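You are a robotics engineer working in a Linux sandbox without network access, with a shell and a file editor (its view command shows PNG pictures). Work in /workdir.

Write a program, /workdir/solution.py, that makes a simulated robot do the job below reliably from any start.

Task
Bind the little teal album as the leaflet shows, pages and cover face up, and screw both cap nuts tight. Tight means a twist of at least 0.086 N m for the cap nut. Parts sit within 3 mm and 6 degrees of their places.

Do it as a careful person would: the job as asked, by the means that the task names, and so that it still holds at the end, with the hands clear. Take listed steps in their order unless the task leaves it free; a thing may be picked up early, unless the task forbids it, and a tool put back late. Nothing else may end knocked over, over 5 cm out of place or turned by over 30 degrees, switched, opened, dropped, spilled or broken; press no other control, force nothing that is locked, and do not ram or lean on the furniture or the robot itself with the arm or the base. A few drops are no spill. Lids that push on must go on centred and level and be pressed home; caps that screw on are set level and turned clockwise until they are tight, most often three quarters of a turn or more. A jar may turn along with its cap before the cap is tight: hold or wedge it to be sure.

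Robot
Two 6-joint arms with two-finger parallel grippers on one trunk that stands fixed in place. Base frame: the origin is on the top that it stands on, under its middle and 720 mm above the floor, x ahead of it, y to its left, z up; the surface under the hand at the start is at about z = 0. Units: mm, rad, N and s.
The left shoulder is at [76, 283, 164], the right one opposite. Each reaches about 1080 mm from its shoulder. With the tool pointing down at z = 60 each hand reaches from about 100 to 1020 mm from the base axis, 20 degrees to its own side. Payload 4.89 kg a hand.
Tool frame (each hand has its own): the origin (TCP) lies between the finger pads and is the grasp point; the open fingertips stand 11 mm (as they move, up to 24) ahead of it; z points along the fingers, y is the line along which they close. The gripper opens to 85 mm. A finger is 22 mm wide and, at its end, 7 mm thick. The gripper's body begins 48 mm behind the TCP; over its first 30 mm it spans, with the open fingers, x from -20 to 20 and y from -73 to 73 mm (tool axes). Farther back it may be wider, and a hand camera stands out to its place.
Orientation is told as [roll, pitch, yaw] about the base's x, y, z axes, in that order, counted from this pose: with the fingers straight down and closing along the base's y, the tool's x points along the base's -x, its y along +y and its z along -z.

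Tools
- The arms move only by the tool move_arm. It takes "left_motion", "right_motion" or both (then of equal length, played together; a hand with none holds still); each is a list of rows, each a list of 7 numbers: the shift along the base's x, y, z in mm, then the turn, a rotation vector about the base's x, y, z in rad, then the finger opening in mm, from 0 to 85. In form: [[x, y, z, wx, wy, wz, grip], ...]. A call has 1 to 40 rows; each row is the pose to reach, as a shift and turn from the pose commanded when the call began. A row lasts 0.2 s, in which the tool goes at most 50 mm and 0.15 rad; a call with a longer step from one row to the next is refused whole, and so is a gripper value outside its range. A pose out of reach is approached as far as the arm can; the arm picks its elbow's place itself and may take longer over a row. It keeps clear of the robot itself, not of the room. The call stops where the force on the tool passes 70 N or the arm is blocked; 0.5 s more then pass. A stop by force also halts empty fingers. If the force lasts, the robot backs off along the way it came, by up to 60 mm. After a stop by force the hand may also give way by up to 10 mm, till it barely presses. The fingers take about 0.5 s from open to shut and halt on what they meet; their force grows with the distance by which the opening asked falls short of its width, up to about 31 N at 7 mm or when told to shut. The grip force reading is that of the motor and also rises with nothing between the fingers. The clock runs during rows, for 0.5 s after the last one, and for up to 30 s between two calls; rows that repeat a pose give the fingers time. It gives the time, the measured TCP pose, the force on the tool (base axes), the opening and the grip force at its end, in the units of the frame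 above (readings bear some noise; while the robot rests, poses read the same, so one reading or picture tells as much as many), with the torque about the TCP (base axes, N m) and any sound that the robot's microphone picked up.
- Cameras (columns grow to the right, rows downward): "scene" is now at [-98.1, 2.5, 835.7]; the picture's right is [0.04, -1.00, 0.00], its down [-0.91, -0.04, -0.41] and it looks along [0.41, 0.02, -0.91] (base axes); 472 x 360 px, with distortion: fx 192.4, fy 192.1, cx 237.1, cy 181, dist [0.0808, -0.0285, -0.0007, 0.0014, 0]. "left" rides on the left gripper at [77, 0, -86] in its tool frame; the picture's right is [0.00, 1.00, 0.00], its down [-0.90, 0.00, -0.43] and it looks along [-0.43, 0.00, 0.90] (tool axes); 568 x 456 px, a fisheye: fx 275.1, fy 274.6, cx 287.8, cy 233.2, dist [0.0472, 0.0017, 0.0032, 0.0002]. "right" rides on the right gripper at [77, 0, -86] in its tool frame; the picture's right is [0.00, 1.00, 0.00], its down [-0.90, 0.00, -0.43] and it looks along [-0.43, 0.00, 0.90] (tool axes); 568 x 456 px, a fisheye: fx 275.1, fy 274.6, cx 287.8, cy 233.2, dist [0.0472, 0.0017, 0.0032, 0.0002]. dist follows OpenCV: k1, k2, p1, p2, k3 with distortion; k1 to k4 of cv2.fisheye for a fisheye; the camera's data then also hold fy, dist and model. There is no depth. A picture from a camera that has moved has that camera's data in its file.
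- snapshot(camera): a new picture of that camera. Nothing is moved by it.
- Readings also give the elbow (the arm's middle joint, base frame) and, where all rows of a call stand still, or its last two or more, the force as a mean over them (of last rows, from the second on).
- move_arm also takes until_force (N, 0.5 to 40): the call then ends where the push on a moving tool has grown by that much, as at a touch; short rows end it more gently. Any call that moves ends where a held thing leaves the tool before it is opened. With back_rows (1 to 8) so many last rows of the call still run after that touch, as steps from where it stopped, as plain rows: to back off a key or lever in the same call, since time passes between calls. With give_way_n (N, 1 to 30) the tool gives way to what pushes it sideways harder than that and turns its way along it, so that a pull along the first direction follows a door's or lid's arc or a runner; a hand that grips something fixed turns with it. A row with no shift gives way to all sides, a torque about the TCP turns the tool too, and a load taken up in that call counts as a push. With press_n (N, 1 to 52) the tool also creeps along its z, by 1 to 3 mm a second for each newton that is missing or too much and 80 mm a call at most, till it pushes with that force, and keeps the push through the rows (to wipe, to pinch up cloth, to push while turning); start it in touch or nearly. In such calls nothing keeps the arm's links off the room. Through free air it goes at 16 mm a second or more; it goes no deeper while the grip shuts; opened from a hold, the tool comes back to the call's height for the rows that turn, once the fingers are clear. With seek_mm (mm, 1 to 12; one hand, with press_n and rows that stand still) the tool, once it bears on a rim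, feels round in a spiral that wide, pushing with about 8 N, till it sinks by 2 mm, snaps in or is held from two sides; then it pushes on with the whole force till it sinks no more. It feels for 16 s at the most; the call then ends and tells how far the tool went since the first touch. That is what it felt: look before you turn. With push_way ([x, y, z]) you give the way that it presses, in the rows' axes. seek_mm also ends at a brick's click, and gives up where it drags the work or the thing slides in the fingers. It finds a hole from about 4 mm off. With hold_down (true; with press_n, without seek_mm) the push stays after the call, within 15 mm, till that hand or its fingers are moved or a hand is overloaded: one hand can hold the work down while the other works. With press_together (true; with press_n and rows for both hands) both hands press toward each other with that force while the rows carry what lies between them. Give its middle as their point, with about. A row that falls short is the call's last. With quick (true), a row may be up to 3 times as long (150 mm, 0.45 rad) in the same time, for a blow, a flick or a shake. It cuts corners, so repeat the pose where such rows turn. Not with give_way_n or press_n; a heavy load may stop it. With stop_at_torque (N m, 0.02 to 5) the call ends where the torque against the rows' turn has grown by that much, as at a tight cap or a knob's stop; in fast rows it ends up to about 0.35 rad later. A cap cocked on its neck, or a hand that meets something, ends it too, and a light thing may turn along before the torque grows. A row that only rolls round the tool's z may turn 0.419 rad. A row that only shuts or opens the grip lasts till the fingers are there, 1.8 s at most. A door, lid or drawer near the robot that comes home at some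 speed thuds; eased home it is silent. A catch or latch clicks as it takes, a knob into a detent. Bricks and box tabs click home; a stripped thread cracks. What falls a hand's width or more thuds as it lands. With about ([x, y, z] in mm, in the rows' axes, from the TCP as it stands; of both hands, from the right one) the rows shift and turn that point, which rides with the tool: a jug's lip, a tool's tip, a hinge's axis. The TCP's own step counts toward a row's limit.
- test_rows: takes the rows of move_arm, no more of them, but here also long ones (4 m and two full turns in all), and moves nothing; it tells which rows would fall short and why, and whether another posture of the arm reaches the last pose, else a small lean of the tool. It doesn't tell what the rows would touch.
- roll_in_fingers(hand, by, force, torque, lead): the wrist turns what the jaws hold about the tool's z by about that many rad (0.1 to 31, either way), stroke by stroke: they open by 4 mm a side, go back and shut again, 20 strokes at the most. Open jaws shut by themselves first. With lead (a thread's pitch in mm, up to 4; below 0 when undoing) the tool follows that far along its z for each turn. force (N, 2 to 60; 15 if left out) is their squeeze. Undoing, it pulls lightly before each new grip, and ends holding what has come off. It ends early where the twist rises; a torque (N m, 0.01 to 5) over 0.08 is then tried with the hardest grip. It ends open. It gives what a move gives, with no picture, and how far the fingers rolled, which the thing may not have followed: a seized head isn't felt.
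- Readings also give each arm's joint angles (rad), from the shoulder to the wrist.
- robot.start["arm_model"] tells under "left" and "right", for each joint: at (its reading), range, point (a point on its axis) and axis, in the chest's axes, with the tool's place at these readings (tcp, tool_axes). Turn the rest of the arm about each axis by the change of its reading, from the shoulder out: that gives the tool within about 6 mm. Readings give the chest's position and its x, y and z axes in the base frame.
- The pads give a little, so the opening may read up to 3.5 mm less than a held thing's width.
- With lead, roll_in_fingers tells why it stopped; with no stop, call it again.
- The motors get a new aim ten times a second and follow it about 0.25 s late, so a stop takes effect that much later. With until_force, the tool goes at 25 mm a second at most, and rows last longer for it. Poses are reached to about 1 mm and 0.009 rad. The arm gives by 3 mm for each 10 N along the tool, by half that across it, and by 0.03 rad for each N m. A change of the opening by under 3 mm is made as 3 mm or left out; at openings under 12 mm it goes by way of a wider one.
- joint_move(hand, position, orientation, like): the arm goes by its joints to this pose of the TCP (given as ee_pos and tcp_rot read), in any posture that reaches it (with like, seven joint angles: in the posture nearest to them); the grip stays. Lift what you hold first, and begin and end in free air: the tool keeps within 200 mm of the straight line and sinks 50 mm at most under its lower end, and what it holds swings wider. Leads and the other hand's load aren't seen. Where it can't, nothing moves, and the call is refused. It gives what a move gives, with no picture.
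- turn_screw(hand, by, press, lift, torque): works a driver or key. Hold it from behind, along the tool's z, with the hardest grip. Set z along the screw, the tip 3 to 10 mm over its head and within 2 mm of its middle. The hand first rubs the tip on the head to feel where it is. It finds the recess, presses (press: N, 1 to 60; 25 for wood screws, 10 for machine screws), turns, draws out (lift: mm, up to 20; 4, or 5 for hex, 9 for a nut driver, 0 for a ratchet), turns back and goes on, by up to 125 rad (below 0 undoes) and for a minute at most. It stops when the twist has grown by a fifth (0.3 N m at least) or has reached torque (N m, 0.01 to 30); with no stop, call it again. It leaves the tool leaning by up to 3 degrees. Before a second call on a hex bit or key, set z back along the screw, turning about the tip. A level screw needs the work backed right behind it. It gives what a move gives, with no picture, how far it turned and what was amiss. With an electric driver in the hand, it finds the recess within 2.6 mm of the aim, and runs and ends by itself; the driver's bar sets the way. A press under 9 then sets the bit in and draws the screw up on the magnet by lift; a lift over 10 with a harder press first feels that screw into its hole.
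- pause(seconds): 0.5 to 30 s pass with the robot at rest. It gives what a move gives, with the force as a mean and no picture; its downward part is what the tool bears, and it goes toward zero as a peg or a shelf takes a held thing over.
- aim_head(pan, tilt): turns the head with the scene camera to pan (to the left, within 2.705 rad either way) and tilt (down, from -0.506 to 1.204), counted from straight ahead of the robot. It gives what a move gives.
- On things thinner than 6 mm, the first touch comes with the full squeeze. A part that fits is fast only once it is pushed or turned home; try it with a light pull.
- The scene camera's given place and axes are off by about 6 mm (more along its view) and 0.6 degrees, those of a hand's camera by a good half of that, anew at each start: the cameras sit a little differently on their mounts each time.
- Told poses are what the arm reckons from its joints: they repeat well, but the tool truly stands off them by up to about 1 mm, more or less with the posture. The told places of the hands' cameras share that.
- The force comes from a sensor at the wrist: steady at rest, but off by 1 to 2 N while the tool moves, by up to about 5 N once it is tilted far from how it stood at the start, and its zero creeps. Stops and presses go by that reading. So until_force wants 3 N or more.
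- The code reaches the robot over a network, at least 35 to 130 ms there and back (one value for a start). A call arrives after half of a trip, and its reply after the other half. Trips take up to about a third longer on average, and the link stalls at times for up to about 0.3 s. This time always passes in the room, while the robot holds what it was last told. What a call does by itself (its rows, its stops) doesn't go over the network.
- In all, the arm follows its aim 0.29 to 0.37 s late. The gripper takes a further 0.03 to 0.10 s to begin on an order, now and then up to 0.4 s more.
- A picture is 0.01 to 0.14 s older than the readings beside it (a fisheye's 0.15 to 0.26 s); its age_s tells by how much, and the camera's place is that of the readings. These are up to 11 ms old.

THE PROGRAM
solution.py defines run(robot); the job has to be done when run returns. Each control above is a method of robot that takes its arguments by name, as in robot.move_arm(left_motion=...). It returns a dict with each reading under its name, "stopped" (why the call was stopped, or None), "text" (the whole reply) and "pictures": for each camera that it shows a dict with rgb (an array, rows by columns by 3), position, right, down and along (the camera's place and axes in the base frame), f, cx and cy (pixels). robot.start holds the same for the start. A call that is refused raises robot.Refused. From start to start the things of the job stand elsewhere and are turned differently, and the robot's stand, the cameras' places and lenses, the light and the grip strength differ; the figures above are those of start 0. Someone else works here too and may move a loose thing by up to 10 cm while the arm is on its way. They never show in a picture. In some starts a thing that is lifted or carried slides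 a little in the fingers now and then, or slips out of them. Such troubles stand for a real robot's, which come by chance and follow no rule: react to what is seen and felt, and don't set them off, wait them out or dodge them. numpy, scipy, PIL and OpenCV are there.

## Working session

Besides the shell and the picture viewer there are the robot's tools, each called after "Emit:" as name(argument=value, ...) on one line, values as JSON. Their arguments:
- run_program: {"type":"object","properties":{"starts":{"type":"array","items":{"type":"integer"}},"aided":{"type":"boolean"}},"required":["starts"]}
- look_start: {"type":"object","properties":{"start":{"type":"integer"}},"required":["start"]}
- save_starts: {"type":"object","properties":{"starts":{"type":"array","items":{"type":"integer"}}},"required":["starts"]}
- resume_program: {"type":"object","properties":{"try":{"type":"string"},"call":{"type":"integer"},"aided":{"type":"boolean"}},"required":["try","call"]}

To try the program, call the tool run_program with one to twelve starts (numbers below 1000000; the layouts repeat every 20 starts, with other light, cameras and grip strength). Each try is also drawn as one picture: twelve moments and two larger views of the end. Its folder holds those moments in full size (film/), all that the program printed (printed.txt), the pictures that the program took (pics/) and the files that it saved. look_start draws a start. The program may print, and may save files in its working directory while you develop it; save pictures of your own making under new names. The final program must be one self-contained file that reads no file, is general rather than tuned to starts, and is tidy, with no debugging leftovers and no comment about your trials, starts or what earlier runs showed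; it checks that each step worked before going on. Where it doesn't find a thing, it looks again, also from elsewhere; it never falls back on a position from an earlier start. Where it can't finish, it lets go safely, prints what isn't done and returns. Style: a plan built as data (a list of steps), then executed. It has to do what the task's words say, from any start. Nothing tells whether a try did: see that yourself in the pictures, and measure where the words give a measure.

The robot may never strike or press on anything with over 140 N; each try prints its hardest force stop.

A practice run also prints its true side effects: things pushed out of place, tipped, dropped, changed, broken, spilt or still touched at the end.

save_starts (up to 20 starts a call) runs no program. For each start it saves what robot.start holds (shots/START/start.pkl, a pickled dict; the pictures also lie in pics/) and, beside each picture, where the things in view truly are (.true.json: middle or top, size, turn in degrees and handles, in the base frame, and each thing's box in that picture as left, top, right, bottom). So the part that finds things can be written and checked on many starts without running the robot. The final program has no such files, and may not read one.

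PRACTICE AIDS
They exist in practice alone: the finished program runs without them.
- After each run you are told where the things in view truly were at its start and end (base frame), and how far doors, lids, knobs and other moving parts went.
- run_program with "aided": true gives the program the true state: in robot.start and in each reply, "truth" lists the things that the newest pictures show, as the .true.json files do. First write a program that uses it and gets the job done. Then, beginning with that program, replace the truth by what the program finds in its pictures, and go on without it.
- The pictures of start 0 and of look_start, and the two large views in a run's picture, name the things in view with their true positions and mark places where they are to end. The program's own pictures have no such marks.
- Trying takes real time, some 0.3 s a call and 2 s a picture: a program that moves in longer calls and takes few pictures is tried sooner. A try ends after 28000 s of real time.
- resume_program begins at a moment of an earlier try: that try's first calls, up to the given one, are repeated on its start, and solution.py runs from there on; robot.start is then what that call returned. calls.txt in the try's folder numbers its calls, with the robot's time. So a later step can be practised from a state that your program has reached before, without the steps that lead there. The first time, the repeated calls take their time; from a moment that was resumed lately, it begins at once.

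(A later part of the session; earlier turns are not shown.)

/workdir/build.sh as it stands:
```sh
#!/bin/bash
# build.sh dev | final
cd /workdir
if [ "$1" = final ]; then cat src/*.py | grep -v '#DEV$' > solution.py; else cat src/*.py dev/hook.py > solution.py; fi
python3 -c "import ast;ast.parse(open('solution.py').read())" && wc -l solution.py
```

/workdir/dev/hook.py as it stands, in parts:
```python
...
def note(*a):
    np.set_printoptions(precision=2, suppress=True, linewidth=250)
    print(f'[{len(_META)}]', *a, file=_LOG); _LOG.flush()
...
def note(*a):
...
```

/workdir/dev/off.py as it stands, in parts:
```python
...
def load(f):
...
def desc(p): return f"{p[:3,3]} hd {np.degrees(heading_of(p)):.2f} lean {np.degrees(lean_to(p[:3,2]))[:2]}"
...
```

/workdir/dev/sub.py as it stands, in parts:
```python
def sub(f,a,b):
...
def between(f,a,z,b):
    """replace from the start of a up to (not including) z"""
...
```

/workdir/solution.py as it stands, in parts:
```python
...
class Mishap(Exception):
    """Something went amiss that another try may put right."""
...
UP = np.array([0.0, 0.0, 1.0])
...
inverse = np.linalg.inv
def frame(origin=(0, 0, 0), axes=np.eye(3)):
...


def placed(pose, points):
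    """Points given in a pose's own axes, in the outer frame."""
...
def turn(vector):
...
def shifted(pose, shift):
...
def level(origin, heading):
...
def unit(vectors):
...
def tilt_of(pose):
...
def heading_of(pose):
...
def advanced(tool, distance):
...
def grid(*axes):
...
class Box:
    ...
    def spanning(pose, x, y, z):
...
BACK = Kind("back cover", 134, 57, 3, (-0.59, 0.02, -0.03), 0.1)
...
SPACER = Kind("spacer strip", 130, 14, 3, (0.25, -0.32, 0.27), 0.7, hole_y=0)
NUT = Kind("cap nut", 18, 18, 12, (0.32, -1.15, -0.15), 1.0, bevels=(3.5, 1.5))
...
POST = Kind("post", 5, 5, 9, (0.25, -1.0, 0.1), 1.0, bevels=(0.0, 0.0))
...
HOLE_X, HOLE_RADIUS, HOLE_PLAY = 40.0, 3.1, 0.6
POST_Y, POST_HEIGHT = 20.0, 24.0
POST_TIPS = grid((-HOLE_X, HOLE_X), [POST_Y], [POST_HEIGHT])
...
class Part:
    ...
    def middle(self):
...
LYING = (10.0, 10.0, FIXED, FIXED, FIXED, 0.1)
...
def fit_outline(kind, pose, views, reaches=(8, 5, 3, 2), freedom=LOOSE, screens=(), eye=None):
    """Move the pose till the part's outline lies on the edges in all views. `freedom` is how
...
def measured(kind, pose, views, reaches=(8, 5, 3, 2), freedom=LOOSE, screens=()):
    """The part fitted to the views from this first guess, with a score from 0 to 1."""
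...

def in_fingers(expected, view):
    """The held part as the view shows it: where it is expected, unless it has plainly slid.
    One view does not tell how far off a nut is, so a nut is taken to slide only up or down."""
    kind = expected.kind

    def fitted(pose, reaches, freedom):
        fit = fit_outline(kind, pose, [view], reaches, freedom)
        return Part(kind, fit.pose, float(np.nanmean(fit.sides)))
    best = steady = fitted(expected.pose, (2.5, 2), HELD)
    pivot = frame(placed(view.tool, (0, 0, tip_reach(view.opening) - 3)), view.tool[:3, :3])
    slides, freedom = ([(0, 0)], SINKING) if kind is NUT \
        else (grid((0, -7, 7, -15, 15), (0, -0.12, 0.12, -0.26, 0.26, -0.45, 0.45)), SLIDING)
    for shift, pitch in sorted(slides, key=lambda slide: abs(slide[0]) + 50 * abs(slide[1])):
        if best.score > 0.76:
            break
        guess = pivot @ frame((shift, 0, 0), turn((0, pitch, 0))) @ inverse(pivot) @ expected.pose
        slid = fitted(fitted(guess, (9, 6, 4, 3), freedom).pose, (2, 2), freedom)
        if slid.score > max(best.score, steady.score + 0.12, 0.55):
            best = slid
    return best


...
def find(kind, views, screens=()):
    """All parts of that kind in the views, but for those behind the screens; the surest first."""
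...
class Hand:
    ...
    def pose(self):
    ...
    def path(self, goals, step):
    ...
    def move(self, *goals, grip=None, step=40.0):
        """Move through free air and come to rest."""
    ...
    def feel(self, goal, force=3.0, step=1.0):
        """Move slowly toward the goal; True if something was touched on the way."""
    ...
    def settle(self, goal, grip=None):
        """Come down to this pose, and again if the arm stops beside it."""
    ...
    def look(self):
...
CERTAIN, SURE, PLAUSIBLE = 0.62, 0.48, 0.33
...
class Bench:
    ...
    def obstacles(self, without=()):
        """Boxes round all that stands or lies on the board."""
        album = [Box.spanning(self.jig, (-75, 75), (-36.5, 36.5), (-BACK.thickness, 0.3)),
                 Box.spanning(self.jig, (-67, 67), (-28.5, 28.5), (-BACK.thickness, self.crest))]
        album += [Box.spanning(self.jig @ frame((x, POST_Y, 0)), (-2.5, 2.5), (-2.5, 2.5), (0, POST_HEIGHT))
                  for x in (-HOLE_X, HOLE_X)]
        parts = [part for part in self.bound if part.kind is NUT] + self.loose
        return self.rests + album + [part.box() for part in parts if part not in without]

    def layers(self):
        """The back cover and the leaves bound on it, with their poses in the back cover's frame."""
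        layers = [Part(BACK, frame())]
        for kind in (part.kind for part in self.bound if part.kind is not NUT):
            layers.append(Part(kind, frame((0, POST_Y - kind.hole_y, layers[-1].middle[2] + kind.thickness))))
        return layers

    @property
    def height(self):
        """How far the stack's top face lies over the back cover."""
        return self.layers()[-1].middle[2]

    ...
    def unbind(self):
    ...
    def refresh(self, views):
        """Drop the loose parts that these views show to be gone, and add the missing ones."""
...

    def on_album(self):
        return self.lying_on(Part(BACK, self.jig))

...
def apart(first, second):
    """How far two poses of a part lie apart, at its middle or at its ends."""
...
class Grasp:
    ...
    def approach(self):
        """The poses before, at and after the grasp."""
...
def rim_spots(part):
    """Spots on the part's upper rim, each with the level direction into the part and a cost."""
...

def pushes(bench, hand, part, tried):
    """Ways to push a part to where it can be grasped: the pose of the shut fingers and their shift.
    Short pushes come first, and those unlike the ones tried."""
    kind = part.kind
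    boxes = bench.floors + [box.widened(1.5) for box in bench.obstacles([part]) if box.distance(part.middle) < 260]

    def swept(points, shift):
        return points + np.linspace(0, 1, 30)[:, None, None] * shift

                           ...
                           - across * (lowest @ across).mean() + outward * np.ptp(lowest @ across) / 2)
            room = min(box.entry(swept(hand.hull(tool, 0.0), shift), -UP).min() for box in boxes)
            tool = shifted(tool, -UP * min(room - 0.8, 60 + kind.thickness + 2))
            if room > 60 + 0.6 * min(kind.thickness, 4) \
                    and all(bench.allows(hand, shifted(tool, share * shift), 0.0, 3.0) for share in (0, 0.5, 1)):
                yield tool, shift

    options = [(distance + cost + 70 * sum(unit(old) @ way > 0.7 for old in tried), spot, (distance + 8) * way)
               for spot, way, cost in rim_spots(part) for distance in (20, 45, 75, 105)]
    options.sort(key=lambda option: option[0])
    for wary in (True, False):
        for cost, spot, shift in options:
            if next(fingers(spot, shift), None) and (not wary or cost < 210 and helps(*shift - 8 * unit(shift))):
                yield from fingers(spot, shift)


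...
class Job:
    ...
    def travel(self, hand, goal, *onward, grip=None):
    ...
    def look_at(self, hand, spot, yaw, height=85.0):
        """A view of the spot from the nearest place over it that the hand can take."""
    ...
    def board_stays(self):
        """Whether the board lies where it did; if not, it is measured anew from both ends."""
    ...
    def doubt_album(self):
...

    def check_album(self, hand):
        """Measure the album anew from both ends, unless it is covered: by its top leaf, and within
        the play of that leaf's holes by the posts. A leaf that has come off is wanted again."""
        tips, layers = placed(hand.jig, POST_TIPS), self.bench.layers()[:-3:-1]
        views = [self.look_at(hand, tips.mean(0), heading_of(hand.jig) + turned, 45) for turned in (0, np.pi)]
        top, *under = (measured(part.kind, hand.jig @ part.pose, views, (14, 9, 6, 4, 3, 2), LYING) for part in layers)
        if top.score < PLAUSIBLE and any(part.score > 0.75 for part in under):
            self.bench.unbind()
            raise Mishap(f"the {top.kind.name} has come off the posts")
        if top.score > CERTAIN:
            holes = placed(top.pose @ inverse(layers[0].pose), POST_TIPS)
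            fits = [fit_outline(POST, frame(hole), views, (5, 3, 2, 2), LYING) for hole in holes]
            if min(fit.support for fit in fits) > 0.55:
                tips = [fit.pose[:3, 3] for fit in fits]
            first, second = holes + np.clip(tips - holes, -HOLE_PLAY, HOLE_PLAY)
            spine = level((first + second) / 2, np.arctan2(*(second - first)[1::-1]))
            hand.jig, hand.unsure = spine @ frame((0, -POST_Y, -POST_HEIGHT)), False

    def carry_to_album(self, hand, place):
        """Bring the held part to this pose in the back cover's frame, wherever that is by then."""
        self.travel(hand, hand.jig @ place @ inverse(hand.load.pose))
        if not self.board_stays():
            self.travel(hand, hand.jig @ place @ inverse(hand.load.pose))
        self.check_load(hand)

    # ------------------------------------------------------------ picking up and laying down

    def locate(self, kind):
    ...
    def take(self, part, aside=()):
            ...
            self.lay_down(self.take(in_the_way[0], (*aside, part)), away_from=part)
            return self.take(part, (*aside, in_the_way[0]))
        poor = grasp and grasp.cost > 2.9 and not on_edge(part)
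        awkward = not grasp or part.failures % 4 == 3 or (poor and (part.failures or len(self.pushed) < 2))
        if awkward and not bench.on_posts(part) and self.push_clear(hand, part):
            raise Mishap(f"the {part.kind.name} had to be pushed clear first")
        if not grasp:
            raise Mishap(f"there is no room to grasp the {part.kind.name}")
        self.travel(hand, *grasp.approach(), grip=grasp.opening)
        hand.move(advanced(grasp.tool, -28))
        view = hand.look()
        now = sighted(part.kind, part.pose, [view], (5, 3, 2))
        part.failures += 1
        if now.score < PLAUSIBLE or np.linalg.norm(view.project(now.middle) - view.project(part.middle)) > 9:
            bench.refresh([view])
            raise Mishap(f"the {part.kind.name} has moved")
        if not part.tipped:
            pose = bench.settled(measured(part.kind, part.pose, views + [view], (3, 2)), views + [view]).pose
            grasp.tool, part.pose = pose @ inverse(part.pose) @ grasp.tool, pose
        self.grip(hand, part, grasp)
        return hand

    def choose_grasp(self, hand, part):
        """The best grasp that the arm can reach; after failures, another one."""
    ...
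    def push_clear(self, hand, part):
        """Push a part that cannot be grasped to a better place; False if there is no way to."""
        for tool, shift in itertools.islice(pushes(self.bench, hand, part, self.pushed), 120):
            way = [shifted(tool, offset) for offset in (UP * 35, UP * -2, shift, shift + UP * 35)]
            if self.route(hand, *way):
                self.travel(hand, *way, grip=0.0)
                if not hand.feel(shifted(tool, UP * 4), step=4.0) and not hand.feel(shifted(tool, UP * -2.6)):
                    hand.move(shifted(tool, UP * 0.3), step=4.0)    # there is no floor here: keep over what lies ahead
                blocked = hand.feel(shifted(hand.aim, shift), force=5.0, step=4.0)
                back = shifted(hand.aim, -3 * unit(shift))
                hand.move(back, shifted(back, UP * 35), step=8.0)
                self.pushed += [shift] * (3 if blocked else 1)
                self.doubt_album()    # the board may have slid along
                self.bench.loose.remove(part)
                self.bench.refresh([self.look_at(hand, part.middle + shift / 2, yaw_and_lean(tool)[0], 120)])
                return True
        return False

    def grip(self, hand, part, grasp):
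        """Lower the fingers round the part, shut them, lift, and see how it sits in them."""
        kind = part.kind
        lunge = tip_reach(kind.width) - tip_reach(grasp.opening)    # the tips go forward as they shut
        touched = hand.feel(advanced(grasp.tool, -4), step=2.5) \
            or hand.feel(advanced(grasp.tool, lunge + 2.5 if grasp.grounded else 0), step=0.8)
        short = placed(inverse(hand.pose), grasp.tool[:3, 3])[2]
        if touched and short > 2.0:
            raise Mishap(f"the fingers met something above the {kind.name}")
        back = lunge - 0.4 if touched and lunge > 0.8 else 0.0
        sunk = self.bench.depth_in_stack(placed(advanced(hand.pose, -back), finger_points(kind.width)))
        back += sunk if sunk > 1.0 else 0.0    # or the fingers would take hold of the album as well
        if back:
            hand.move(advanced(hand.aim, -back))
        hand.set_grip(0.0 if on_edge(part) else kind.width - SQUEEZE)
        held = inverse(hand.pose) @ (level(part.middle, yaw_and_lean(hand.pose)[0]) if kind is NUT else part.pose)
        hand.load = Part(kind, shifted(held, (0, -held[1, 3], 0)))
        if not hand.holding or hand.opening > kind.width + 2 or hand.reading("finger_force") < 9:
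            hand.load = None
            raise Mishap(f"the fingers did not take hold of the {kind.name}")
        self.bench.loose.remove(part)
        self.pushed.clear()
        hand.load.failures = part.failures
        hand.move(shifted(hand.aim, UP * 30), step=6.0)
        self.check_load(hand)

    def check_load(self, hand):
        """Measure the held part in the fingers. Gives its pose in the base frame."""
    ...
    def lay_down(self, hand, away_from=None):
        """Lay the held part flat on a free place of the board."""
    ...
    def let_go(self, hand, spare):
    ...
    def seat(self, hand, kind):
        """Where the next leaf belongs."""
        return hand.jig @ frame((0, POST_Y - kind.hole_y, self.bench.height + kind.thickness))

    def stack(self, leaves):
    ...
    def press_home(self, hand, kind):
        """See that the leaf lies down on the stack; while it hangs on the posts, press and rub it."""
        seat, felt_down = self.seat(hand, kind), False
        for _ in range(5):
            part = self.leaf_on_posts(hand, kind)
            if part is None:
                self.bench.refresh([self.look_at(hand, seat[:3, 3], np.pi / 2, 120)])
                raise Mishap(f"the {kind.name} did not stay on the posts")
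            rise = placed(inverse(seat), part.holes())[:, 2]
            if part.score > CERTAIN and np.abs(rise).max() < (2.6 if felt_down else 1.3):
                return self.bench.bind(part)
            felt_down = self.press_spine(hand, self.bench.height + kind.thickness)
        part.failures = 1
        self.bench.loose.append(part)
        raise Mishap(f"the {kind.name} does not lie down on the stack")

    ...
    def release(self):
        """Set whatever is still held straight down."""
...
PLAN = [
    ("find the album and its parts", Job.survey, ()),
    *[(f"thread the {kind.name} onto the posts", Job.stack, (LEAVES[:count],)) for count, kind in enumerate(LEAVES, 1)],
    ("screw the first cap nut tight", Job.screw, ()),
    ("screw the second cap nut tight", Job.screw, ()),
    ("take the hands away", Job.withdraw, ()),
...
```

```bash
cd /workdir; cat src/40_hand.py
```

```text
# ---------------------------------------------------------------- the hands

WRIST_BEHIND, WRIST_OFFSET, WRIST_LINK = 242.0, 134.0, 100.0
WRIST_NEAREST, FOLD_NEAREST = 205.0, 156.0
WRIST_SWEEP = 2.85
HARDEST_GRIP = 60.0


class Hand:
    """One arm with its gripper and camera."""

    def __init__(self, robot, name):
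        self.robot, self.name = robot, name
        self.side = 1 if name == "left" else -1
        self.base = np.array(robot.start["arm_model"][name]["point"][0][:2])
        self.shoulder_height = robot.start["chest position"][2]
        self.reply = robot.start
        self.bias = np.zeros(3)
        self.aim = self.pose
        self.grip = 85.0
        self.eye = Eye(inverse(self.pose) @ told_camera(robot.start["pictures"][name]))
        self.sightings = []
        self.jig = None      # the back cover's pose, as this hand measures it
        self.unsure = False  # whether that has to be measured anew
        self.load = None     # the part in the fingers, with its pose in the tool frame
        self.outlook = None  # the view of the board's end from where this hand waits

    def reading(self, what):
        return self.reply[f"{self.name}_{what}"]

    @property
    def pose(self):
        axes = Rotation.from_euler("xyz", self.reading("tcp_rot")).as_matrix() @ FINGERS_DOWN
        return frame(self.reading("ee_pos") + self.bias, axes)

    @property
    def opening(self):
        return self.reading("opening")

    def wrist_place(self, tool):
        return tool[:2, 3] - WRIST_BEHIND * tool[:2, 2] - self.base

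    def wrist_angle(self, tool):
        """How far the last joint stands from the middle of its range, and the arm's pan."""
        x, y = self.wrist_place(tool)
        pan = np.arctan2(y, x) + self.side * np.arcsin(min(1.0, WRIST_OFFSET / np.hypot(x, y)))
        return wrapped(yaw_and_lean(tool)[0] - pan), pan

    def upright_over(self, spot):
        """The fingers straight down at the spot, with the wrist in the middle of its range."""
        return tool_pose(spot, self.wrist_angle(frame(spot, FINGERS_DOWN))[1])

    def fold(self, tool):
        """The distance from the shoulder to the forearm's end."""
        pan = self.wrist_angle(tool)[1]
        ahead = np.array([np.cos(pan), np.sin(pan), 0])
        end = tool[:3, 3] - WRIST_BEHIND * tool[:3, 2] + WRIST_LINK * unit(np.cross(np.cross(UP, ahead), tool[:3, 2]))
        return np.hypot(ahead[:2] @ (end[:2] - self.base), end[2] - self.shoulder_height)

    def reaches(self, tool, spare=0.0):
        return np.hypot(*self.wrist_place(tool)) > WRIST_NEAREST + spare and self.fold(tool) > FOLD_NEAREST + spare \
            and abs(self.wrist_angle(tool)[0]) < WRIST_SWEEP - 0.03 * spare

    def hull(self, tool, opening=None):
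        """Points round the gripper, the camera and the load, with the tool at this pose."""
        points = [finger_points(self.grip if opening is None else opening), BODY_POINTS]
        return placed(tool, np.vstack(points + ([self.load.box().corners()] if self.load else [])))

    def way(self, start, goal, step, turn_step=0.13):
        """Poses along the straight line, turning the way that the wrist's range allows."""
        yaws = [sum(self.wrist_angle(pose)) for pose in (start, goal)]
        leans = [yaw_and_lean(pose)[1] for pose in (start, goal)]
        angle = np.hypot(yaws[1] - yaws[0], np.linalg.norm(leans[1] - leans[0]))
        shift = goal[:3, 3] - start[:3, 3]
        count = int(np.ceil(max(np.linalg.norm(shift) / step, angle / turn_step, 0.5)))
        return [tool_pose(start[:3, 3] + t * shift, yaws[0] + t * (yaws[1] - yaws[0]),
                          leans[0] + t * (leans[1] - leans[0])) for t in np.arange(1, count + 1) / count]

    def path(self, goals, step):
        poses = [self.aim]
        for goal in goals:
            poses += self.way(poses[-1], goal, step)
        return poses[1:]

    def rows(self, poses):
        rows, turned = [], np.zeros(3)
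        for pose in poses:
            vector = turn_between(self.aim, pose)
            turned = min(vector, vector - 2 * np.pi * unit(vector), key=lambda way: np.linalg.norm(way - turned))
            rows.append([*map(float, pose[:3, 3] - self.aim[:3, 3]), *map(float, turned), float(self.grip)])
        return {f"{self.name}_motion": rows}

    def can_follow(self, goals):
        """Whether the arm can go through these poses without meeting the robot or a joint's end."""
        poses = self.path(goals, 25.0)
        poses = poses[::-int(np.ceil(len(poses) / 40))][::-1]
        return "fall short" not in self.robot.test_rows(**self.rows(poses))["text"]

    def play(self, poses, **options):
        """Run through the poses. Gives the reason for a stop, or None."""
        while poses:
            count = 1
            while count < min(len(poses), 40) and np.linalg.norm(turn_between(self.aim, poses[count])) < 2.7:
                count += 1
            self.reply = self.robot.move_arm(**self.rows(poses[:count]), **options)
            self.aim, poses = poses[count - 1], poses[count:]
            miss = self.pose[:3, 3] - self.aim[:3, 3]
            if self.reply["stopped"] or np.linalg.norm(miss) > 6:
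                self.aim = self.pose
                return self.reply["stopped"] or "fell short"
            if not options:
                self.aim = frame(self.aim[:3, 3] + 0.3 * miss,
                                 turn(0.3 * turn_between(self.aim, self.pose)) @ self.aim[:3, :3])
        return None

    def move(self, *goals, grip=None, step=40.0):
        """Move through free air and come to rest."""
        self.grip = self.grip if grip is None else grip
        poses = self.path(goals, step)
        stopped = self.play(poses + poses[-1:] * 2)
        if stopped:
            raise Mishap(f"the {self.name} hand was stopped: {stopped}")

    def feel(self, goal, force=3.0, step=1.0):
        """Move slowly toward the goal; True if something was touched on the way."""
        stopped = self.play(self.path([goal], step), until_force=force)
        note("feel", stopped and stopped[:70], desc(self.pose), self.reading("force"))  #DEV
        return stopped is not None

    def settle(self, goal, grip=None):
        """Come down to this pose, and again if the arm stops beside it."""
        nudge = np.zeros(3)
        for _ in range(4):
            self.move(shifted(goal, nudge + UP * 3), shifted(goal, nudge), grip=grip, step=4.0)
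            miss = (goal - self.pose)[:3, 3] * (1, 1, 0)
            if np.linalg.norm(miss) < 0.45:
                return
            nudge += 0.5 * miss

    def wipe(self, *shifts):
        """Move sideways through these shifts, pressing down on what is under the fingertips."""
        poses = self.path([shifted(self.aim, shift) for shift in shifts], 3.5)
        self.play([self.aim] * 4 + poses + poses[-1:] * 2, press_n=5.0, push_way=[0.0, 0.0, -1.0])
        note("wipe", self.reply["stopped"], desc(self.pose), self.reading("force"))  #DEV
        self.aim = self.pose

    def roll(self, angle, torque):
        """Screw on what stands between the fingers. Gives the angle turned and the torque it withstood."""
        self.reply = self.robot.roll_in_fingers(hand=self.name, by=angle, force=HARDEST_GRIP,
                                                torque=torque, lead=THREAD_PITCH)
        self.aim, self.grip, self.load = self.pose, self.opening, None
        stopped = self.reply["stopped"] or ""
        note("roll", self.reply["fingers rolled"], self.reply["strokes"], torque, stopped, desc(self.pose), self.reply.get("sounds", ""))  #DEV
        slipped = re.search(r"at about ([\d.]+) N m", stopped)
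        if stopped and not slipped and "torque asked for" not in stopped:
            raise Mishap(f"the {self.name} hand could not turn the cap nut: {stopped}")
        return self.reply["fingers rolled"], float(slipped[1]) if slipped else torque if stopped else 0.0

        self.grip = opening
        self.play([self.aim] * 4)

    @property
    def holding(self):
        return self.load is not None and self.opening > self.grip + 1.2

    def look(self):
        picture = self.robot.snapshot(camera=self.name)["pictures"][self.name]
        self.sightings.append((shifted(self.pose, -self.bias), told_camera(picture)))
        return View(picture, self.eye, self.opening)

    def reconcile(self):
        """Tie the pose readings to the cameras' told places, which are the steadier of the two."""
        system = np.vstack([np.hstack([tool[:3, :3], np.eye(3)]) for tool, _ in self.sightings])
        gaps = np.concatenate([camera[:3, 3] - tool[:3, 3] for tool, camera in self.sightings])
        found = np.linalg.solve(system.T @ system + np.diag([0, 0, 0, 0.1, 0.1, 1.0]), system.T @ gaps)
        axes = Rotation.from_matrix([tool[:3, :3].T @ camera[:3, :3] for tool, camera in self.sightings])
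        self.eye.mount = frame(found[:3], axes.mean().as_matrix())
        self.aim, self.bias = shifted(self.aim, found[3:] - self.bias), found[3:]
```

```bash
cd /workdir; cat src/20_vision.py
```

```text
# ---------------------------------------------------------------- pictures

def tint_of(rgb, grey):
    """Redness, blueness and brightness of colours, as logs relative to the board's grey."""
    logs = np.log((np.maximum(rgb, 0) + 4) / (grey + 4))
    return np.stack([logs[..., 0] - logs[..., 1], logs[..., 2] - logs[..., 1], logs.mean(-1)], -1)


def likeness(tints, kind):
    """From 0 to 1: how much these tints look like that kind of part."""
    red, blue, _ = kind.tint
    spread = (0.07 + 0.2 * abs(red), 0.07 + 0.3 * abs(blue),
              1.0 if kind.bevels else 0.22 if kind is CREAM else 0.4)
    return np.exp(-0.5 * (((tints - kind.tint) / spread) ** 2).sum(-1))


class Eye:
    """A hand camera: where it sits on the tool, as told and as measured, and its colour cast."""

    def __init__(self, mount):
        self.mount = mount
        self.error = np.eye(4)
        self.grey, self.doubt = np.array([95.0, 105.0, 113.0]), 0.22

    def learn_grey(self, views):
        self.grey, self.doubt = np.median([view.grey for view in views], 0), 0.08


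def told_camera(picture):
    axes = np.stack([picture["right"], picture["down"], picture["along"]], 1)
    return frame(picture["position"], Rotation.from_matrix(axes).as_matrix())


class View:
    """One picture from a hand camera."""

    def __init__(self, picture, eye, opening):
        self.rgb = np.asarray(picture["rgb"], np.float32)
        self.told = told_camera(picture)
        self.focal = np.array([picture["f"], picture["fy"]])
        self.centre = np.array([picture["cx"], picture["cy"]])
        self.lens = np.r_[np.asarray(picture["dist"], float)[3::-1], 1.0]
        self.eye, self.opening = eye, opening

    @cached_property
    def grey(self):
        """The board's colour in this picture: the commonest dull colour below the camera."""
        _, colours, seen = self.plan(BOARD.thickness, 4, 160)
        red, blue, bright = tint_of(colours[seen], self.eye.grey).T
        doubt = self.eye.doubt
        dull = colours[seen][(np.abs(red) < doubt) & (np.abs(blue) < 0.8 * doubt) & (np.abs(bright) < 0.6)]
        return np.median(dull, 0) if len(dull) > 200 else self.eye.grey

    @property
    def camera(self):
        return self.told @ self.eye.error

    @property
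    def tool(self):
        return self.told @ inverse(self.eye.mount)

    def project(self, points):
        local = placed(inverse(self.camera), points)
        angle = np.arctan2(np.linalg.norm(local[..., :2], axis=-1), local[..., 2])
        radius = angle * np.polyval(self.lens, angle ** 2)
        return self.centre + self.focal * unit(local[..., :2]) * radius[..., None]

    def pixels(self, spots):
        spots = np.atleast_2d(np.asarray(spots, np.float32).T).T
        sheet = spots.reshape(-1, spots.shape[-2], 2)
        found = cv2.remap(self.rgb, sheet, None, cv2.INTER_CUBIC, borderMode=cv2.BORDER_REPLICATE)
        return found.reshape(*spots.shape[:-1], 3)

    def colours(self, points):
        return self.pixels(self.project(points))

    def sees(self, points, screens=()):
        """Which points lie in the picture, not hidden by the gripper or the given boxes."""
        spots = self.project(points)
        size = np.array(self.rgb.shape[1::-1])
        seen = ((spots > 4) & (spots < size - 5)).all(-1)
        seen &= np.linalg.norm((spots - self.centre) / self.focal, axis=-1) < 1.08
        eye = self.camera[:3, 3]
        for box in [*self.gripper(), *screens]:
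            seen &= box.entry(eye, points - eye) >= 1
        return seen

    def facing(self, pose):
        """How squarely the face at this pose is turned to the camera, from -1 to 1."""
        return unit(self.camera[:3, 3] - pose[:3, 3]) @ pose[:3, 2]

    def gripper(self):
        tool, gap, tip = self.tool, self.opening / 2 + 0.8, tip_reach(self.opening)
        boxes = [Box.spanning(tool, (-22, 22), (-45, 45), (-120, -54))]
        for side in (-1, 1):
            for x, y, z in ((12.5, (gap, gap + 8), (tip - 15, tip + 1.5)),
                            (12.5, (gap, gap + 14), (tip - 42, tip - 15)),
                            (21, (gap, gap + 33), (tip - 62, tip - 36)),
                            (21, (min(gap, 18), 75), (-70, tip - 50))):
                boxes.append(Box.spanning(tool, (-x, x), side * np.array(y), z))
        return boxes

    def plan(self, z, step, reach=260):
        """The picture redrawn from straight above on a level plane: points, colours, seen."""
        offsets = np.arange(-reach, reach + step, step)
        x, y = np.meshgrid(offsets + self.camera[0, 3], offsets + self.camera[1, 3])
        points = np.stack([x, y, np.full_like(x, z)], -1)
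        return points, self.colours(points), self.sees(points)


# ---------------------------------------------------------------- fitting outlines

def flat_outline(kind):
    """Points on the top face's rim and holes, the way out of the face at each, and which
    side (0 to 3) or hole (4, 5) each belongs to."""
    points, outward, groups = [], [], []
    along = np.linspace(-1, 1, 32) * (kind.length / 2 - 3)
    across = np.linspace(-1, 1, 14 if kind.width > 20 else 6) * (kind.width / 2 - 2.5)
    for index, side in enumerate((-1, 1)):
        rims = [(grid(along, [side * kind.width / 2], [0]), [0, side, 0], index),
                (grid([side * kind.length / 2], across, [0]), [side, 0, 0], 2 + index)]
        if kind.hole_y is not None:
            rims.append((ring(12) * HOLE_RADIUS + [side * HOLE_X, kind.hole_y, 0], -ring(12), 4 + index))
        for rim, way, group in rims:
            points.append(rim)
            outward.append(np.broadcast_to(way, rim.shape))
            groups.append(np.full(len(rim), group))
    return np.concatenate(points), np.concatenate(outward), np.concatenate(groups)


def round_outline(kind, eye):
    """A round part's silhouette from this place (in its own frame): points, way out, way along."""
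    radius, top, bottom = kind.width / 2, -kind.bevels[0], kind.bevels[1] - kind.thickness
    wall_seen = ring(32) @ eye > radius
    points, along = [], []
    for z, face_seen in ((top, eye[2] > top), (bottom, eye[2] < bottom)):
        rim = ring(32)[wall_seen != face_seen]
        points.append(rim * radius + UP * z)
        along.append(np.cross(UP, rim))
    distance = np.hypot(*eye[:2])
    if distance > 4 * radius:
        for side in (-1, 1):
            angle = np.arctan2(eye[1], eye[0]) + side * np.arccos(radius / distance)
            points.append(grid([radius * np.cos(angle)], [radius * np.sin(angle)],
                               np.linspace(bottom + 1.5, top - 1.5, 5)))
            along.append(np.tile(UP, (5, 1)))
    points = np.concatenate(points)
    return points, unit(points - UP * (top + bottom) / 2), np.concatenate(along)


def outline(kind, pose, view):
    """A part's outline in the base frame. Where a side face shows, the edge is blurred:
    `blur` is that face's width in pixels."""
    eye = placed(inverse(pose), view.camera[:3, 3])
    if kind.bevels:
        points, outward, along = round_outline(kind, eye)
        groups, blur = np.zeros(len(points), int), np.zeros(len(points))
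    else:
        points, outward, groups = flat_outline(kind)
        along = np.cross(UP, outward)
        facing = np.maximum(0, ((eye - points) * outward).sum(1))
        blur = kind.thickness * view.focal[0] * facing / ((eye - points) ** 2).sum(1)
        points = points - UP * (0.3 * kind.thickness * (facing > 0))[:, None]
    return placed(pose, points), outward @ pose[:3, :3].T, along @ pose[:3, :3].T, groups, blur


def find_edges(view, kind, points, outward, along, reach):
    """Look up to `reach` pixels across each outline point for the place where the part's
    colour ends. Gives those places, the directions looked along and the contrast there."""
    spots = view.project(points)
    tangent = unit(view.project(points + 0.1 * along) - spots)
    normal = tangent[:, ::-1] * [1, -1]
    normal *= np.sign(((view.project(points + 0.1 * outward) - spots) * normal).sum(1))[:, None]
    steps = np.arange(-reach - 3, reach + 3.1, 0.25)
    line = spots[:, None] + steps[:, None] * normal[:, None]
    profile = sum(view.pixels(line + k * tangent[:, None]) for k in (-1, 0, 1)) / 3
    like = likeness(tint_of(profile, view.grey), kind)[:, steps < reach - 2.5]
    own = like >= 0.7 * np.percentile(like, 85)
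    if kind.bevels:
        profile = 300 * (profile + 2) / (profile + 2).sum(-1, keepdims=True)
    grey = unit(view.grey)
    profile = profile - (1 - kind.pallor) * (profile @ grey)[..., None] * grey
    colour = np.median(profile[:, steps < reach - 2.5][own], 0)
    away = np.linalg.norm(profile - colour, axis=-1)
    middle = np.arange(12, len(steps) - 12)
    score = (away[:, middle + 4] - away[:, middle - 4]) \
        / (1 + (away[:, middle - 10] / (0.22 * np.linalg.norm(colour))) ** 4) \
        * np.exp(-0.5 * (steps[middle] / (1.2 * reach)) ** 2)
    best, rows = middle[score.argmax(1)], np.arange(len(points))
    near = profile[rows[:, None], best[:, None] + np.arange(-12, 13)]
    away = np.linalg.norm(near - near[:, 1:5].mean(1, keepdims=True), axis=-1)
    rise = away[:, 10:-4] - away[:, 4:-10]
    peak = rise[:, 1:-1].argmax(1) + 1
    before, at, after = rise[rows, peak - 1], rise[rows, peak], rise[rows, peak + 1]
    fraction = np.clip(0.5 * (before - after) / np.minimum(before - 2 * at + after, -1e-6), -1, 1)
    offset = steps[best] + 0.25 * (peak - 5 + fraction)
    return spots + offset[:, None] * normal, normal, np.minimum(at, 2 * score.max(1))


@dataclass
class Fit:
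    """An outline laid on pictures. `support` is the share of its visible points that met
    an edge, overall and for each side and hole; `seen` is the share of it in view."""
    pose: np.ndarray
    support: float
    sides: np.ndarray
    seen: float


FIXED = 1e-4
LOOSE = (6.0, 6.0, 6.0, 0.2, 0.2, 0.2)
LYING = (10.0, 10.0, FIXED, FIXED, FIXED, 0.1)
ADRIFT = (100.0, 100.0, FIXED, FIXED, FIXED, 0.2)
HELD = (0.5, 0.3, 0.4, 0.01, 0.005, 0.008)
SLIDING = (6.0, 0.4, 6.0, 0.03, 0.2, 0.01)
SINKING = (0.3, 0.4, 6.0, FIXED, FIXED, FIXED)
THREADED = (0.4, 0.4, 3.0, 0.05, 0.03, 0.008)


def fit_outline(kind, pose, views, reaches=(8, 5, 3, 2), freedom=LOOSE, screens=(), eye=None):
    """Move the pose till the part's outline lies on the edges in all views. `freedom` is how
    far it may be off, along and about its own axes. With `eye`, that camera's mounting is
    fitted too. Shiny brass looks larger or smaller with the light, so its size is left free."""
    freedom, swell = ((*freedom[:3], FIXED, FIXED, FIXED), 1.0) if kind.bevels else (freedom, FIXED)
    stiffness = 1 / np.r_[freedom, [5.0] * 3 + [0.01] * 3 if eye else [1e-6] * 6, swell] ** 2
    travel, axes = np.zeros(13), pose[:3, :3]
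    for reach in reaches:
        rows, misses, contrasts, groups, blurs, total = [], [], [], [], [], 0
        for view in views:
            points, outward, along, group, blur = outline(kind, pose, view)
            seen = view.sees(points, screens)
            total = max(total, len(points))
            if seen.sum() < 6:
                continue
            points = points[seen]
            edges, normal, contrast = find_edges(view, kind, points, outward[seen], along[seen], reach)
            spots, camera = view.project(points), view.camera
            slope = np.stack([((view.project(points + 0.05 * axis) - spots) * normal).sum(1) / 0.05
                              for axis in np.eye(3)], 1)
            rows.append(np.hstack([slope @ axes, np.cross(points - pose[:3, 3], slope) @ axes,
                                   -slope @ camera[:3, :3], -np.cross(points - camera[:3, 3], slope) @ camera[:3, :3],
                                   np.ones((len(points), 1))]))
            misses.append(((edges - spots) * normal).sum(1) - travel[12])
            contrasts.append(contrast)
            groups.append(group[seen])
            blurs.append(blur[seen])
        if not rows:
            return Fit(pose, 0.0, np.zeros(6), 0.0)
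        seen = max(map(len, rows)) / total
        rows, misses, contrasts, groups, blurs = map(np.concatenate, (rows, misses, contrasts, groups, blurs))
        trust, step = np.clip((contrasts - 4) / 16, 0, 1) / (1 + blurs ** 2), np.zeros(13)
        for scale in np.geomspace(reach, 0.25 * reach, 8):
            weight = 2 * trust / (1 + ((misses - rows @ step) / (scale + 0.3 * blurs)) ** 2) ** 2
            step = np.linalg.solve((rows.T * weight) @ rows + np.diag(stiffness),
                                   (rows.T * weight) @ misses - stiffness * travel)
        travel += step
        pose = frame(pose[:3, 3] + axes @ step[:3], turn(axes @ step[3:6]) @ pose[:3, :3])
        if eye:
            eye.error = eye.error @ frame(step[6:9], turn(step[9:12]))
    met = (np.abs(misses - rows @ step) < 0.9 + 0.4 * blurs) & (contrasts > 7) & (abs(travel[12]) < 1.6)
    sides = np.array([met[groups == k].mean() if (groups == k).sum() > 2 else np.nan for k in range(6)])
    return Fit(pose, float(met.mean()), sides, seen)
```

```bash
cd /workdir; cat > /tmp/e1.py <<'E'
import sys; sys.path.insert(0,'/workdir/dev')
from sub import *
sub('b','''        """Boxes round all that stands or lies on the board."""
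        album = [Box.spanning(self.jig, (-75, 75), (-36.5, 36.5), (-BACK.thickness, 0.3)),
                 Box.spanning(self.jig, (-67, 67), (-28.5, 28.5), (-BACK.thickness, self.crest))]
        album += [Box.spanning(self.jig @ frame((x, POST_Y, 0)), (-2.5, 2.5), (-2.5, 2.5), (0, POST_HEIGHT))
                  for x in (-HOLE_X, HOLE_X)]
''','''        """Boxes round all that stands or lies on the board; without the back cover, its jig's corners are left."""
        album = [Box.spanning(self.jig, (-75, 75), (-36.5, 36.5), (-BACK.thickness, 0.3)),
                 Box.spanning(self.jig, (-67, 67), (-28.5, 28.5), (-BACK.thickness, self.crest))]
        album += [Box.spanning(self.jig @ frame((x, POST_Y, 0)), (-2.5, 2.5), (-2.5, 2.5), (0, POST_HEIGHT))
                  for x in (-HOLE_X, HOLE_X)]
        if any(part.kind is BACK for part in without):
            album = [Box.spanning(self.jig, (47 * x, 75 * x), (16 * y, 36.5 * y), (-BACK.thickness, 0.3))
                     for x, y in grid((-1, 1), (-1, 1))]
''')
sub('b','''def pushes(bench, hand, part, tried):''','''def snags(bench, part, spot, shift):
    """Whether a post could catch in a hole of the leaf as it is pushed, which would drag the album along."""
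    if part.kind is NUT:
        return False
    holes, tips = part.holes(), placed(bench.jig, POST_TIPS)

    def gaps(holes):
        return np.linalg.norm((holes[..., None, :] - tips)[..., :2], axis=-1)
    track = holes + np.linspace(0, 1, 30)[:, None, None] * shift
    if gaps(holes).min() < 3.5:    # it can only swing round that post
        pivot = holes[gaps(holes).min(1).argmin()]
        lever = np.cross(spot - pivot, unit(shift))[2]
        if abs(lever) < 10:
            return True
        track = np.array([placed(level(pivot, angle), holes - pivot) for angle in np.linspace(0, np.sign(lever), 30)])
    return (gaps(track).min(0) < np.minimum(gaps(holes) - 1, 9)).any()


def pushes(bench, hand, part, tried):''')
sub('b','''               for spot, way, cost in rim_spots(part) for distance in (20, 45, 75, 105)]
''','''               for spot, way, cost in rim_spots(part) for distance in (20, 45, 75, 105)
               if not snags(bench, part, spot, (distance + 8) * way)]
''')
sub('f','''def in_fingers(expected, view):''','''def posts_near(tips, views):
    """Where the posts' tips are seen close to these places; None if they are not."""
    fits = [fit_outline(POST, frame(tip), views, (5, 3, 2, 2), LYING) for tip in tips]
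    note("posts", (np.array([fit.pose[:2, 3] for fit in fits]) - tips[:, :2]).ravel(), [round(fit.support, 2) for fit in fits])  #DEV
    return np.array([fit.pose[:3, 3] for fit in fits]) if min(fit.support for fit in fits) > 0.55 else None


def in_fingers(expected, view):''')
between('j','''    def check_album(self, hand):''','''    def carry_to_album(self, hand, place):''','''    def look_from_both_ends(self, hand, album):
        spot = placed(album, POST_TIPS.mean(0))
        return [self.look_at(hand, spot, heading_of(album) + turned, 45) for turned in (0, np.pi)]

    def check_album(self, hand):
        """Measure the album anew from both ends, unless it is covered: by its top leaf, and within
        the play of that leaf's holes by the posts. A leaf that has come off is wanted again."""
        views, layers = self.look_from_both_ends(hand, hand.jig), self.bench.layers()[:-3:-1]
        top, *under = (measured(part.kind, hand.jig @ part.pose, views, (14, 9, 6, 4, 3, 2), LYING) for part in layers)
        note("album", hand.name, top.kind.name, desc(top.pose), [round(part.score, 2) for part in (top, *under)])  #DEV
        if top.score < PLAUSIBLE and any(part.score > 0.75 for part in under):
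            self.bench.unbind()
            raise Mishap(f"the {top.kind.name} has come off the posts")
        album = top.pose @ inverse(layers[0].pose)
        if top.score <= CERTAIN or self.bench.out_of_jig(album):
            return self.seek_album(hand, views)
        holes = placed(album, POST_TIPS)
        tips = posts_near(holes, views)
        tips = placed(hand.jig, POST_TIPS) if tips is None else tips
        first, second = holes + np.clip(tips - holes, -HOLE_PLAY, HOLE_PLAY)
        spine = level((first + second) / 2, np.arctan2(*(second - first)[1::-1]))
        hand.jig, hand.unsure = spine @ frame((0, -POST_Y, -POST_HEIGHT)), False

    def seek_album(self, hand, views):
        """If the posts stand in the holes of a leaf that lies out of the jig, put the album back."""
        bench, top = self.bench, self.bench.layers()[-1]
        if posts_near(placed(hand.jig, POST_TIPS), views) is not None:
            return
        views = views + [self.look_at(hand, hand.jig[:3, 3], np.pi / 2, 150)]
        leaves = [(leaf, top.pose) for leaf in find(top.kind, views) if leaf.score > SURE]
        leaves += [(leaf, bench.next_layer(leaf.kind)) for leaf in bench.loose if leaf.kind is not NUT]
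        for leaf, layer in leaves:
            backward = leaf.kind is SPACER and leaf.pose[:3, 0] @ hand.jig[:3, 0] < 0
            album = leaf.pose @ level((0, 0, 0), np.pi * backward) @ inverse(layer)
            offset = placed(inverse(hand.jig), album[:3, 3])
            note("album?", leaf.kind.name, desc(album), round(leaf.score, 2), offset)  #DEV
            if not bench.out_of_jig(album) or np.linalg.norm(offset) > 130 or tilt_of(album) > 0.2:
                continue
            near = self.look_from_both_ends(hand, album)
            album = measured(leaf.kind, album @ layer, near).pose @ inverse(layer)
            if bench.out_of_jig(album) and posts_near(placed(album, POST_TIPS), near) is not None:
                bench.loose = [part for part in bench.loose if apart(part, leaf) > 10]
                self.return_album(hand, Part(BACK, album))
                raise Mishap("the album had to be put back in its jig")

    def return_album(self, hand, album):
        """Take the album by the back cover's edges and set it down where it was."""
        grasp = self.choose_grasp(hand, album)
        if not grasp:
            raise Mishap("there is no room to grasp the album")
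        note("album grasp", desc(album.pose), desc(grasp.tool), grasp.opening, round(grasp.cost, 2))  #DEV
        self.travel(hand, *grasp.approach(), grip=grasp.opening)
        self.close_on(hand, album, grasp)
        hand.move(shifted(hand.aim, UP * 30), step=6.0)
        tool = hand.jig @ inverse(hand.load.pose)
        self.travel(hand, shifted(tool, UP * 20), tool)
        hand.settle(shifted(tool, UP * 6))
        hand.feel(shifted(hand.aim, UP * -9))
        self.let_go(hand, 8.0)

''')
sub('b','''        for kind in (part.kind for part in self.bound if part.kind is not NUT):
            layers.append(Part(kind, frame((0, POST_Y - kind.hole_y, layers[-1].middle[2] + kind.thickness))))
        return layers
''','''        for kind in (part.kind for part in self.bound if part.kind is not NUT):
            layers.append(Part(kind, frame((0, POST_Y - kind.hole_y, layers[-1].middle[2] + kind.thickness))))
        return layers

    def next_layer(self, kind):
        """Where a leaf of that kind would lie on the stack, in the back cover's frame."""
        return frame((0, POST_Y - kind.hole_y, self.height + kind.thickness))
''')
sub('b','''    def on_album(self):''','''    def out_of_jig(self, album):
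        return apart(Part(BACK, album), Part(BACK, self.jig)) > 5.5

    def on_album(self):''')
sub('j','''        return hand.jig @ frame((0, POST_Y - kind.hole_y, self.bench.height + kind.thickness))
''','''        return hand.jig @ self.bench.next_layer(kind)
''')
sub('j','''        self.travel(hand, *grasp.approach(), grip=grasp.opening)
        hand.move(advanced(grasp.tool, -28))
        view = hand.look()''','''        self.travel(hand, *grasp.approach(), grip=grasp.opening)
        hand.move(advanced(grasp.tool, -28))
        view = hand.look() ''')
sub('j','view = hand.look() \n','view = hand.look()\n')
sub('j','''        self.grip(hand, part, grasp)
        return hand
''','''        self.close_on(hand, part, grasp)
        bench.loose.remove(part)
        self.pushed.clear()
        hand.move(shifted(hand.aim, UP * 30), step=6.0)
        self.check_load(hand)
        return hand
''')
sub('j','''    def grip(self, hand, part, grasp):
        """Lower the fingers round the part, shut them, lift, and see how it sits in them."""''','''    def close_on(self, hand, part, grasp):
        """Lower the fingers round the part and shut them."""''')
sub('j','''        back += sunk if sunk > 1.0 else 0.0    # or the fingers would take hold of the album as well
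''','''        if sunk > 1.0 and kind is not BACK:
            back += sunk    # or the fingers would take hold of the album as well
''')
sub('j','''        hand.load = Part(kind, shifted(held, (0, -held[1, 3], 0)))
''','''        hand.load = Part(kind, shifted(held, (0, -held[1, 3], 0)), failures=part.failures)
''')
sub('j','''            raise Mishap(f"the fingers did not take hold of the {kind.name}")
        self.bench.loose.remove(part)
        self.pushed.clear()
        hand.load.failures = part.failures
        hand.move(shifted(hand.aim, UP * 30), step=6.0)
        self.check_load(hand)
''','''            raise Mishap(f"the fingers did not take hold of the {kind.name}")
''')
sub('j','''        self.travel(hand, *grasp.approach(), grip=grasp.opening)
        self.close_on(hand, album, grasp)''','''        self.travel(hand, *grasp.approach(), grip=grasp.opening)
        hand.move(advanced(grasp.tool, -28))
        self.close_on(hand, album, grasp)''')
sub('j','''        self.board_stays()
        if hand.holding:
            self.lay_down(hand)''','''        self.board_stays()
        if hand.load and hand.load.kind is BACK:
            self.release()
            hand.load = None
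        elif hand.holding:
            self.lay_down(hand)''')
sub('j','''                self.bench.refresh([self.look_at(hand, seat[:3, 3], np.pi / 2, 120)])
                raise Mishap(f"the {kind.name} did not stay on the posts")''','''                self.doubt_album()
                self.bench.refresh([self.look_at(hand, seat[:3, 3], np.pi / 2, 120)])
                raise Mishap(f"the {kind.name} did not stay on the posts")''')
E
python3 /tmp/e1.py
cat > dev/stray.py <<'E'

_home = Job.press_home
_N = {}
def _stray(self, hand, kind):
    rng = _T.setdefault('rng', np.random.default_rng(int(abs(self.robot.start['left_ee_pos'][0]) * 10 + self.robot.start['pictures']['left']['f'] * 1000)))
    step = _T['step']; _N[step] = _N.get(step, 0) + 1
    if _N[step] > 1 or rng.random() < 0.25:
        return _home(self, hand, kind)
    mode = rng.choice(['unbound', 'bound', 'unnoticed'], p=[0.5, 0.3, 0.2])
    if mode != 'unbound':
        _home(self, hand, kind)
    a, r = rng.uniform(0, 6.28), rng.choice([rng.uniform(4, 12), rng.uniform(10, 32)])
    off = frame((r * np.cos(a), r * np.sin(a), 3), turn(UP * rng.uniform(-1, 1) * rng.choice([0.03, 0.3])))
    note('STRAY', mode, kind.name, desc(off))
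    jig = hand.jig
    hand.jig = jig @ off
    try:
        self.return_album(hand, Part(BACK, jig))
    finally:
        hand.jig = jig
    if mode == 'unbound':
        return _home(self, hand, kind)
    if mode == 'bound':
        self.doubt_album()
Job.press_home = _stray
del PLAN[6:9]
E
./build.sh dev && cat dev/stray.py >> solution.py
```

```text
2121 solution.py
```

```bash
cd /workdir; for r in runs/052_* ; do grep -hE '^\[[0-9]+\] (jig|board \[)' $r/log.txt | sed -E 's/ +/ /g; s/lean.*//' | tr '\n' '|'; echo; done; grep -h 'posts \[' runs/05[012]*/log.txt | sed -E 's/ +/ /g' | cut -c1-150 | head -40
```

```text
[12] jig right [299.63 -65.02 8.8 ] hd -90.12 |[16] jig left [300.65 -65.03 9. ] hd -90.07 |[16] board [339.91 -64.99 6. ] hd -90.08 |
[12] jig right [300.1 -65.63 9. ] hd -90.11 |[16] jig left [299.82 -64.47 9. ] hd -89.99 |[16] board [339.7 -64.94 6. ] hd -90.00 |
[12] jig right [300.5 -65.6 9.2] hd -90.14 |[16] jig left [299.32 -65.08 9.5 ] hd -90.11 |[16] board [339.86 -64.57 6.5 ] hd -90.02 |
[12] jig right [299.59 -64.42 9.3 ] hd -90.08 |[16] jig left [300.96 -64.2 9.8 ] hd -90.04 |[16] board [339.84 -63.88 6.8 ] hd -90.09 |
[12] jig right [299.87 -64.62 9.5 ] hd -90.05 |[16] jig left [300.89 -65.28 9.6 ] hd -90.01 |[16] board [340.23 -64.64 6.6 ] hd -90.01 |
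[12] jig right [300.06 -15.34 9.4 ] hd -90.05 |[16] jig left [299.34 -15.51 9.3 ] hd -90.08 |[16] board [339.86 -15.29 6.3 ] hd -89.99 |
[12] jig right [249.54 -15.92 9.3 ] hd -90.13 |[16] jig left [249.35 -15.56 9.2 ] hd -90.07 |[16] board [289.2 -16.22 6.2 ] hd -90.08 |
[12] jig right [300.24 -64.76 8.8 ] hd -90.17 |[16] jig left [300.4 -64.51 8.9 ] hd -90.09 |[16] board [340.11 -64.51 5.9 ] hd -90.10 |
[12] jig right [299.64 -64.76 9.4 ] hd -90.14 |[16] jig left [300.72 -65.17 9.1 ] hd -90.09 |[16] board [340.14 -64.82 6.1 ] hd -90.10 |
[12] jig right [300.48 -64.88 9.1 ] hd -90.08 |[16] jig left [300.1 -65.8 9.3] hd -90.17 |[16] board [340.27 -65.37 6.3 ] hd -90.08 |
[43] posts [-0.02 -0.06 0.04 -0.06] [ 0.07 0.87 0.23 -0.7 ] [0.7, 0.76]
[57] posts [0.94 0.36 0.79 0.36] [ 0.38 0.15 0.8 -0.48] [0.77, 0.55]
[99] posts [1.04 0.1 0.91 0.1 ] [ 0.27 0.2 0.07 -0.39] [0.63, 0.67]
[145] posts [ 0.95 -0.41 0.81 -0.41] [-0.09 0.14 0.14 -1.03] [0.73, 0.68]
[151] posts [0.29 0.36 0.88 0.36] [-0.49 0.96 -0.15 -0.55] [0.7, 0.73]
[157] posts [0.72 0.51 0.71 0.51] [-0.12 0.42 -0.23 -1.18] [0.75, 0.58]
[163] posts [0.45 0.09 0.48 0.09] [-0.38 0.39 -0.42 -1.45] [0.67, 0.63]
[169] posts [0.56 0.33 0.51 0.33] [-0.31 0.65 -0.14 -1.79] [0.63, 0.65]
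[175] posts [ 0.8 -0.15 0.76 -0.15] [-0.01 0.08 -0.38 -1.16] [0.65, 0.64]
[181] posts [0.69 0.52 0.7 0.52] [-0.08 0.66 -0.16 -1.02] [0.71, 0.69]
[47] posts [ 0.34 -1.59 -0.21 -1.58] [ 0.33 -1.21 -0.01 -1.88] [0.77, 0.7]
[69] posts [ 0.72 -1.67 0.53 -1.67] [ 0.52 -1.7 0.2 -2.18] [0.75, 0.61]
[115] posts [ 0.75 -0.17 0.52 -0.17] [ 0.38 0.73 0.47 -0.44] [0.71, 0.63]
[121] posts [ 0.38 -0.09 0.04 -0.09] [-0.09 0.44 0.24 -0.39] [0.71, 0.7]
[127] posts [ 0.49 -0.11 -0.23 -0.1 ] [-0.01 0.31 -0.11 -0.52] [0.63, 0.69]
[133] posts [ 0.58 -0.31 0.03 -0.3 ] [ 0.26 0.22 -0.04 -0.02] [0.63, 0.74]
[139] posts [ 0.4 -0.13 0.13 -0.12] [ 0.05 0.28 0.21 -0.29] [0.74, 0.71]
[145] posts [ 0.22 -0.18 -0.21 -0.17] [-0.06 0.53 -0.27 -0.4 ] [0.69, 0.67]
[168] posts [ 0.3 -0.23 0.03 -0.23] [-0.1 0.41 0.02 -0.42] [0.76, 0.68]
[174] posts [ 0.46 -0.6 -0.01 -0.6 ] [-0.05 0.21 0.25 -0.33] [0.6, 0.73]
[52] posts [-0.33 0.03 -0.28 0.03] [-0.13 0.6 -0.33 -0.4 ] [0.81, 0.75]
[116] posts [0.1 0.3 0.09 0.3 ] [ 0.79 -0.27 1.08 -0.35] [0.75, 0.73]
[131] posts [ 1.43 -0.39 1.06 -0.39] [ 0.64 0.28 0.24 -1.03] [0.64, 0.57]
[152] posts [-1.09 0.12 -0.66 0.12] [-0.98 0.19 -0.94 -0.1 ] [0.79, 0.75]
[185] posts [0.55 0.75 2.33 0.77] [ 0.61 0.24 0.93 -1.07] [0.86, 0.63]
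[103] posts [ 0.38 -0.03 0.21 -0.03] [ 0.41 0.78 0.32 -0.29] [0.7, 0.0]
[115] posts [0.26 0.14 0.04 0.14] [ 0.04 0.76 0.16 -0.36] [0.74, 0.62]
[136] posts [ 0.25 -0.08 -0.09 -0.08] [ 0.03 0.57 0.18 -0.33] [0.73, 0.86]
[182] posts [ 1.4 -0.01 1.61 -0.01] [ 0.15 0.34 0.85 -0.99] [0.64, 0.61]
[41] posts [ 0.48 -0.08 0.67 -0.08] [ 0.41 0.46 0.74 -0.34] [0.75, 0.75]
[52] posts [1.29 0.52 1.56 0.52] [0.66 0.65 1.23 0.09] [0.6, 0.7]
[109] posts [0.47 0.07 0.74 0.07] [ 0.07 0.43 0.03 -0.56] [0.7, 0.76]
[115] posts [ 0.85 -3.13 0.14 -3.13] [ 0.33 -1.85 -0.25 -3.09] [0.71, 0.69]
[121] posts [ 0.72 -0.07 0.54 -0.07] [ 0.04 1.07 0.23 -0.14] [0.75, 0.69]
[127] posts [ 0.63 -0.2 0.37 -0.2 ] [-0.09 0.8 0.04 -0.27] [0.69, 0.73]
[133] posts [ 0.48 -0.2 0.19 -0.2 ] [-0.18 0.7 -0. -0.21] [0.67, 0.74]
[139] posts [ 0.55 -0.57 0.13 -0.56] [ 0. 0.66 -0.21 -0.48] [0.74, 0.69]
[87] posts [ 0.86 -0.25 0.84 -0.25] [ 0.27 0.63 0.3 -0.06] [0.68, 0.76]
[102] posts [1.03 0.45 0.82 0.45] [ 0.27 0.53 0.04 -0.36] [0.81, 0.7]
[126] posts [1.24 2.51 0.93 2.51] [0.15 2.44 0.23 1.23] [0.65, 0.69]
```

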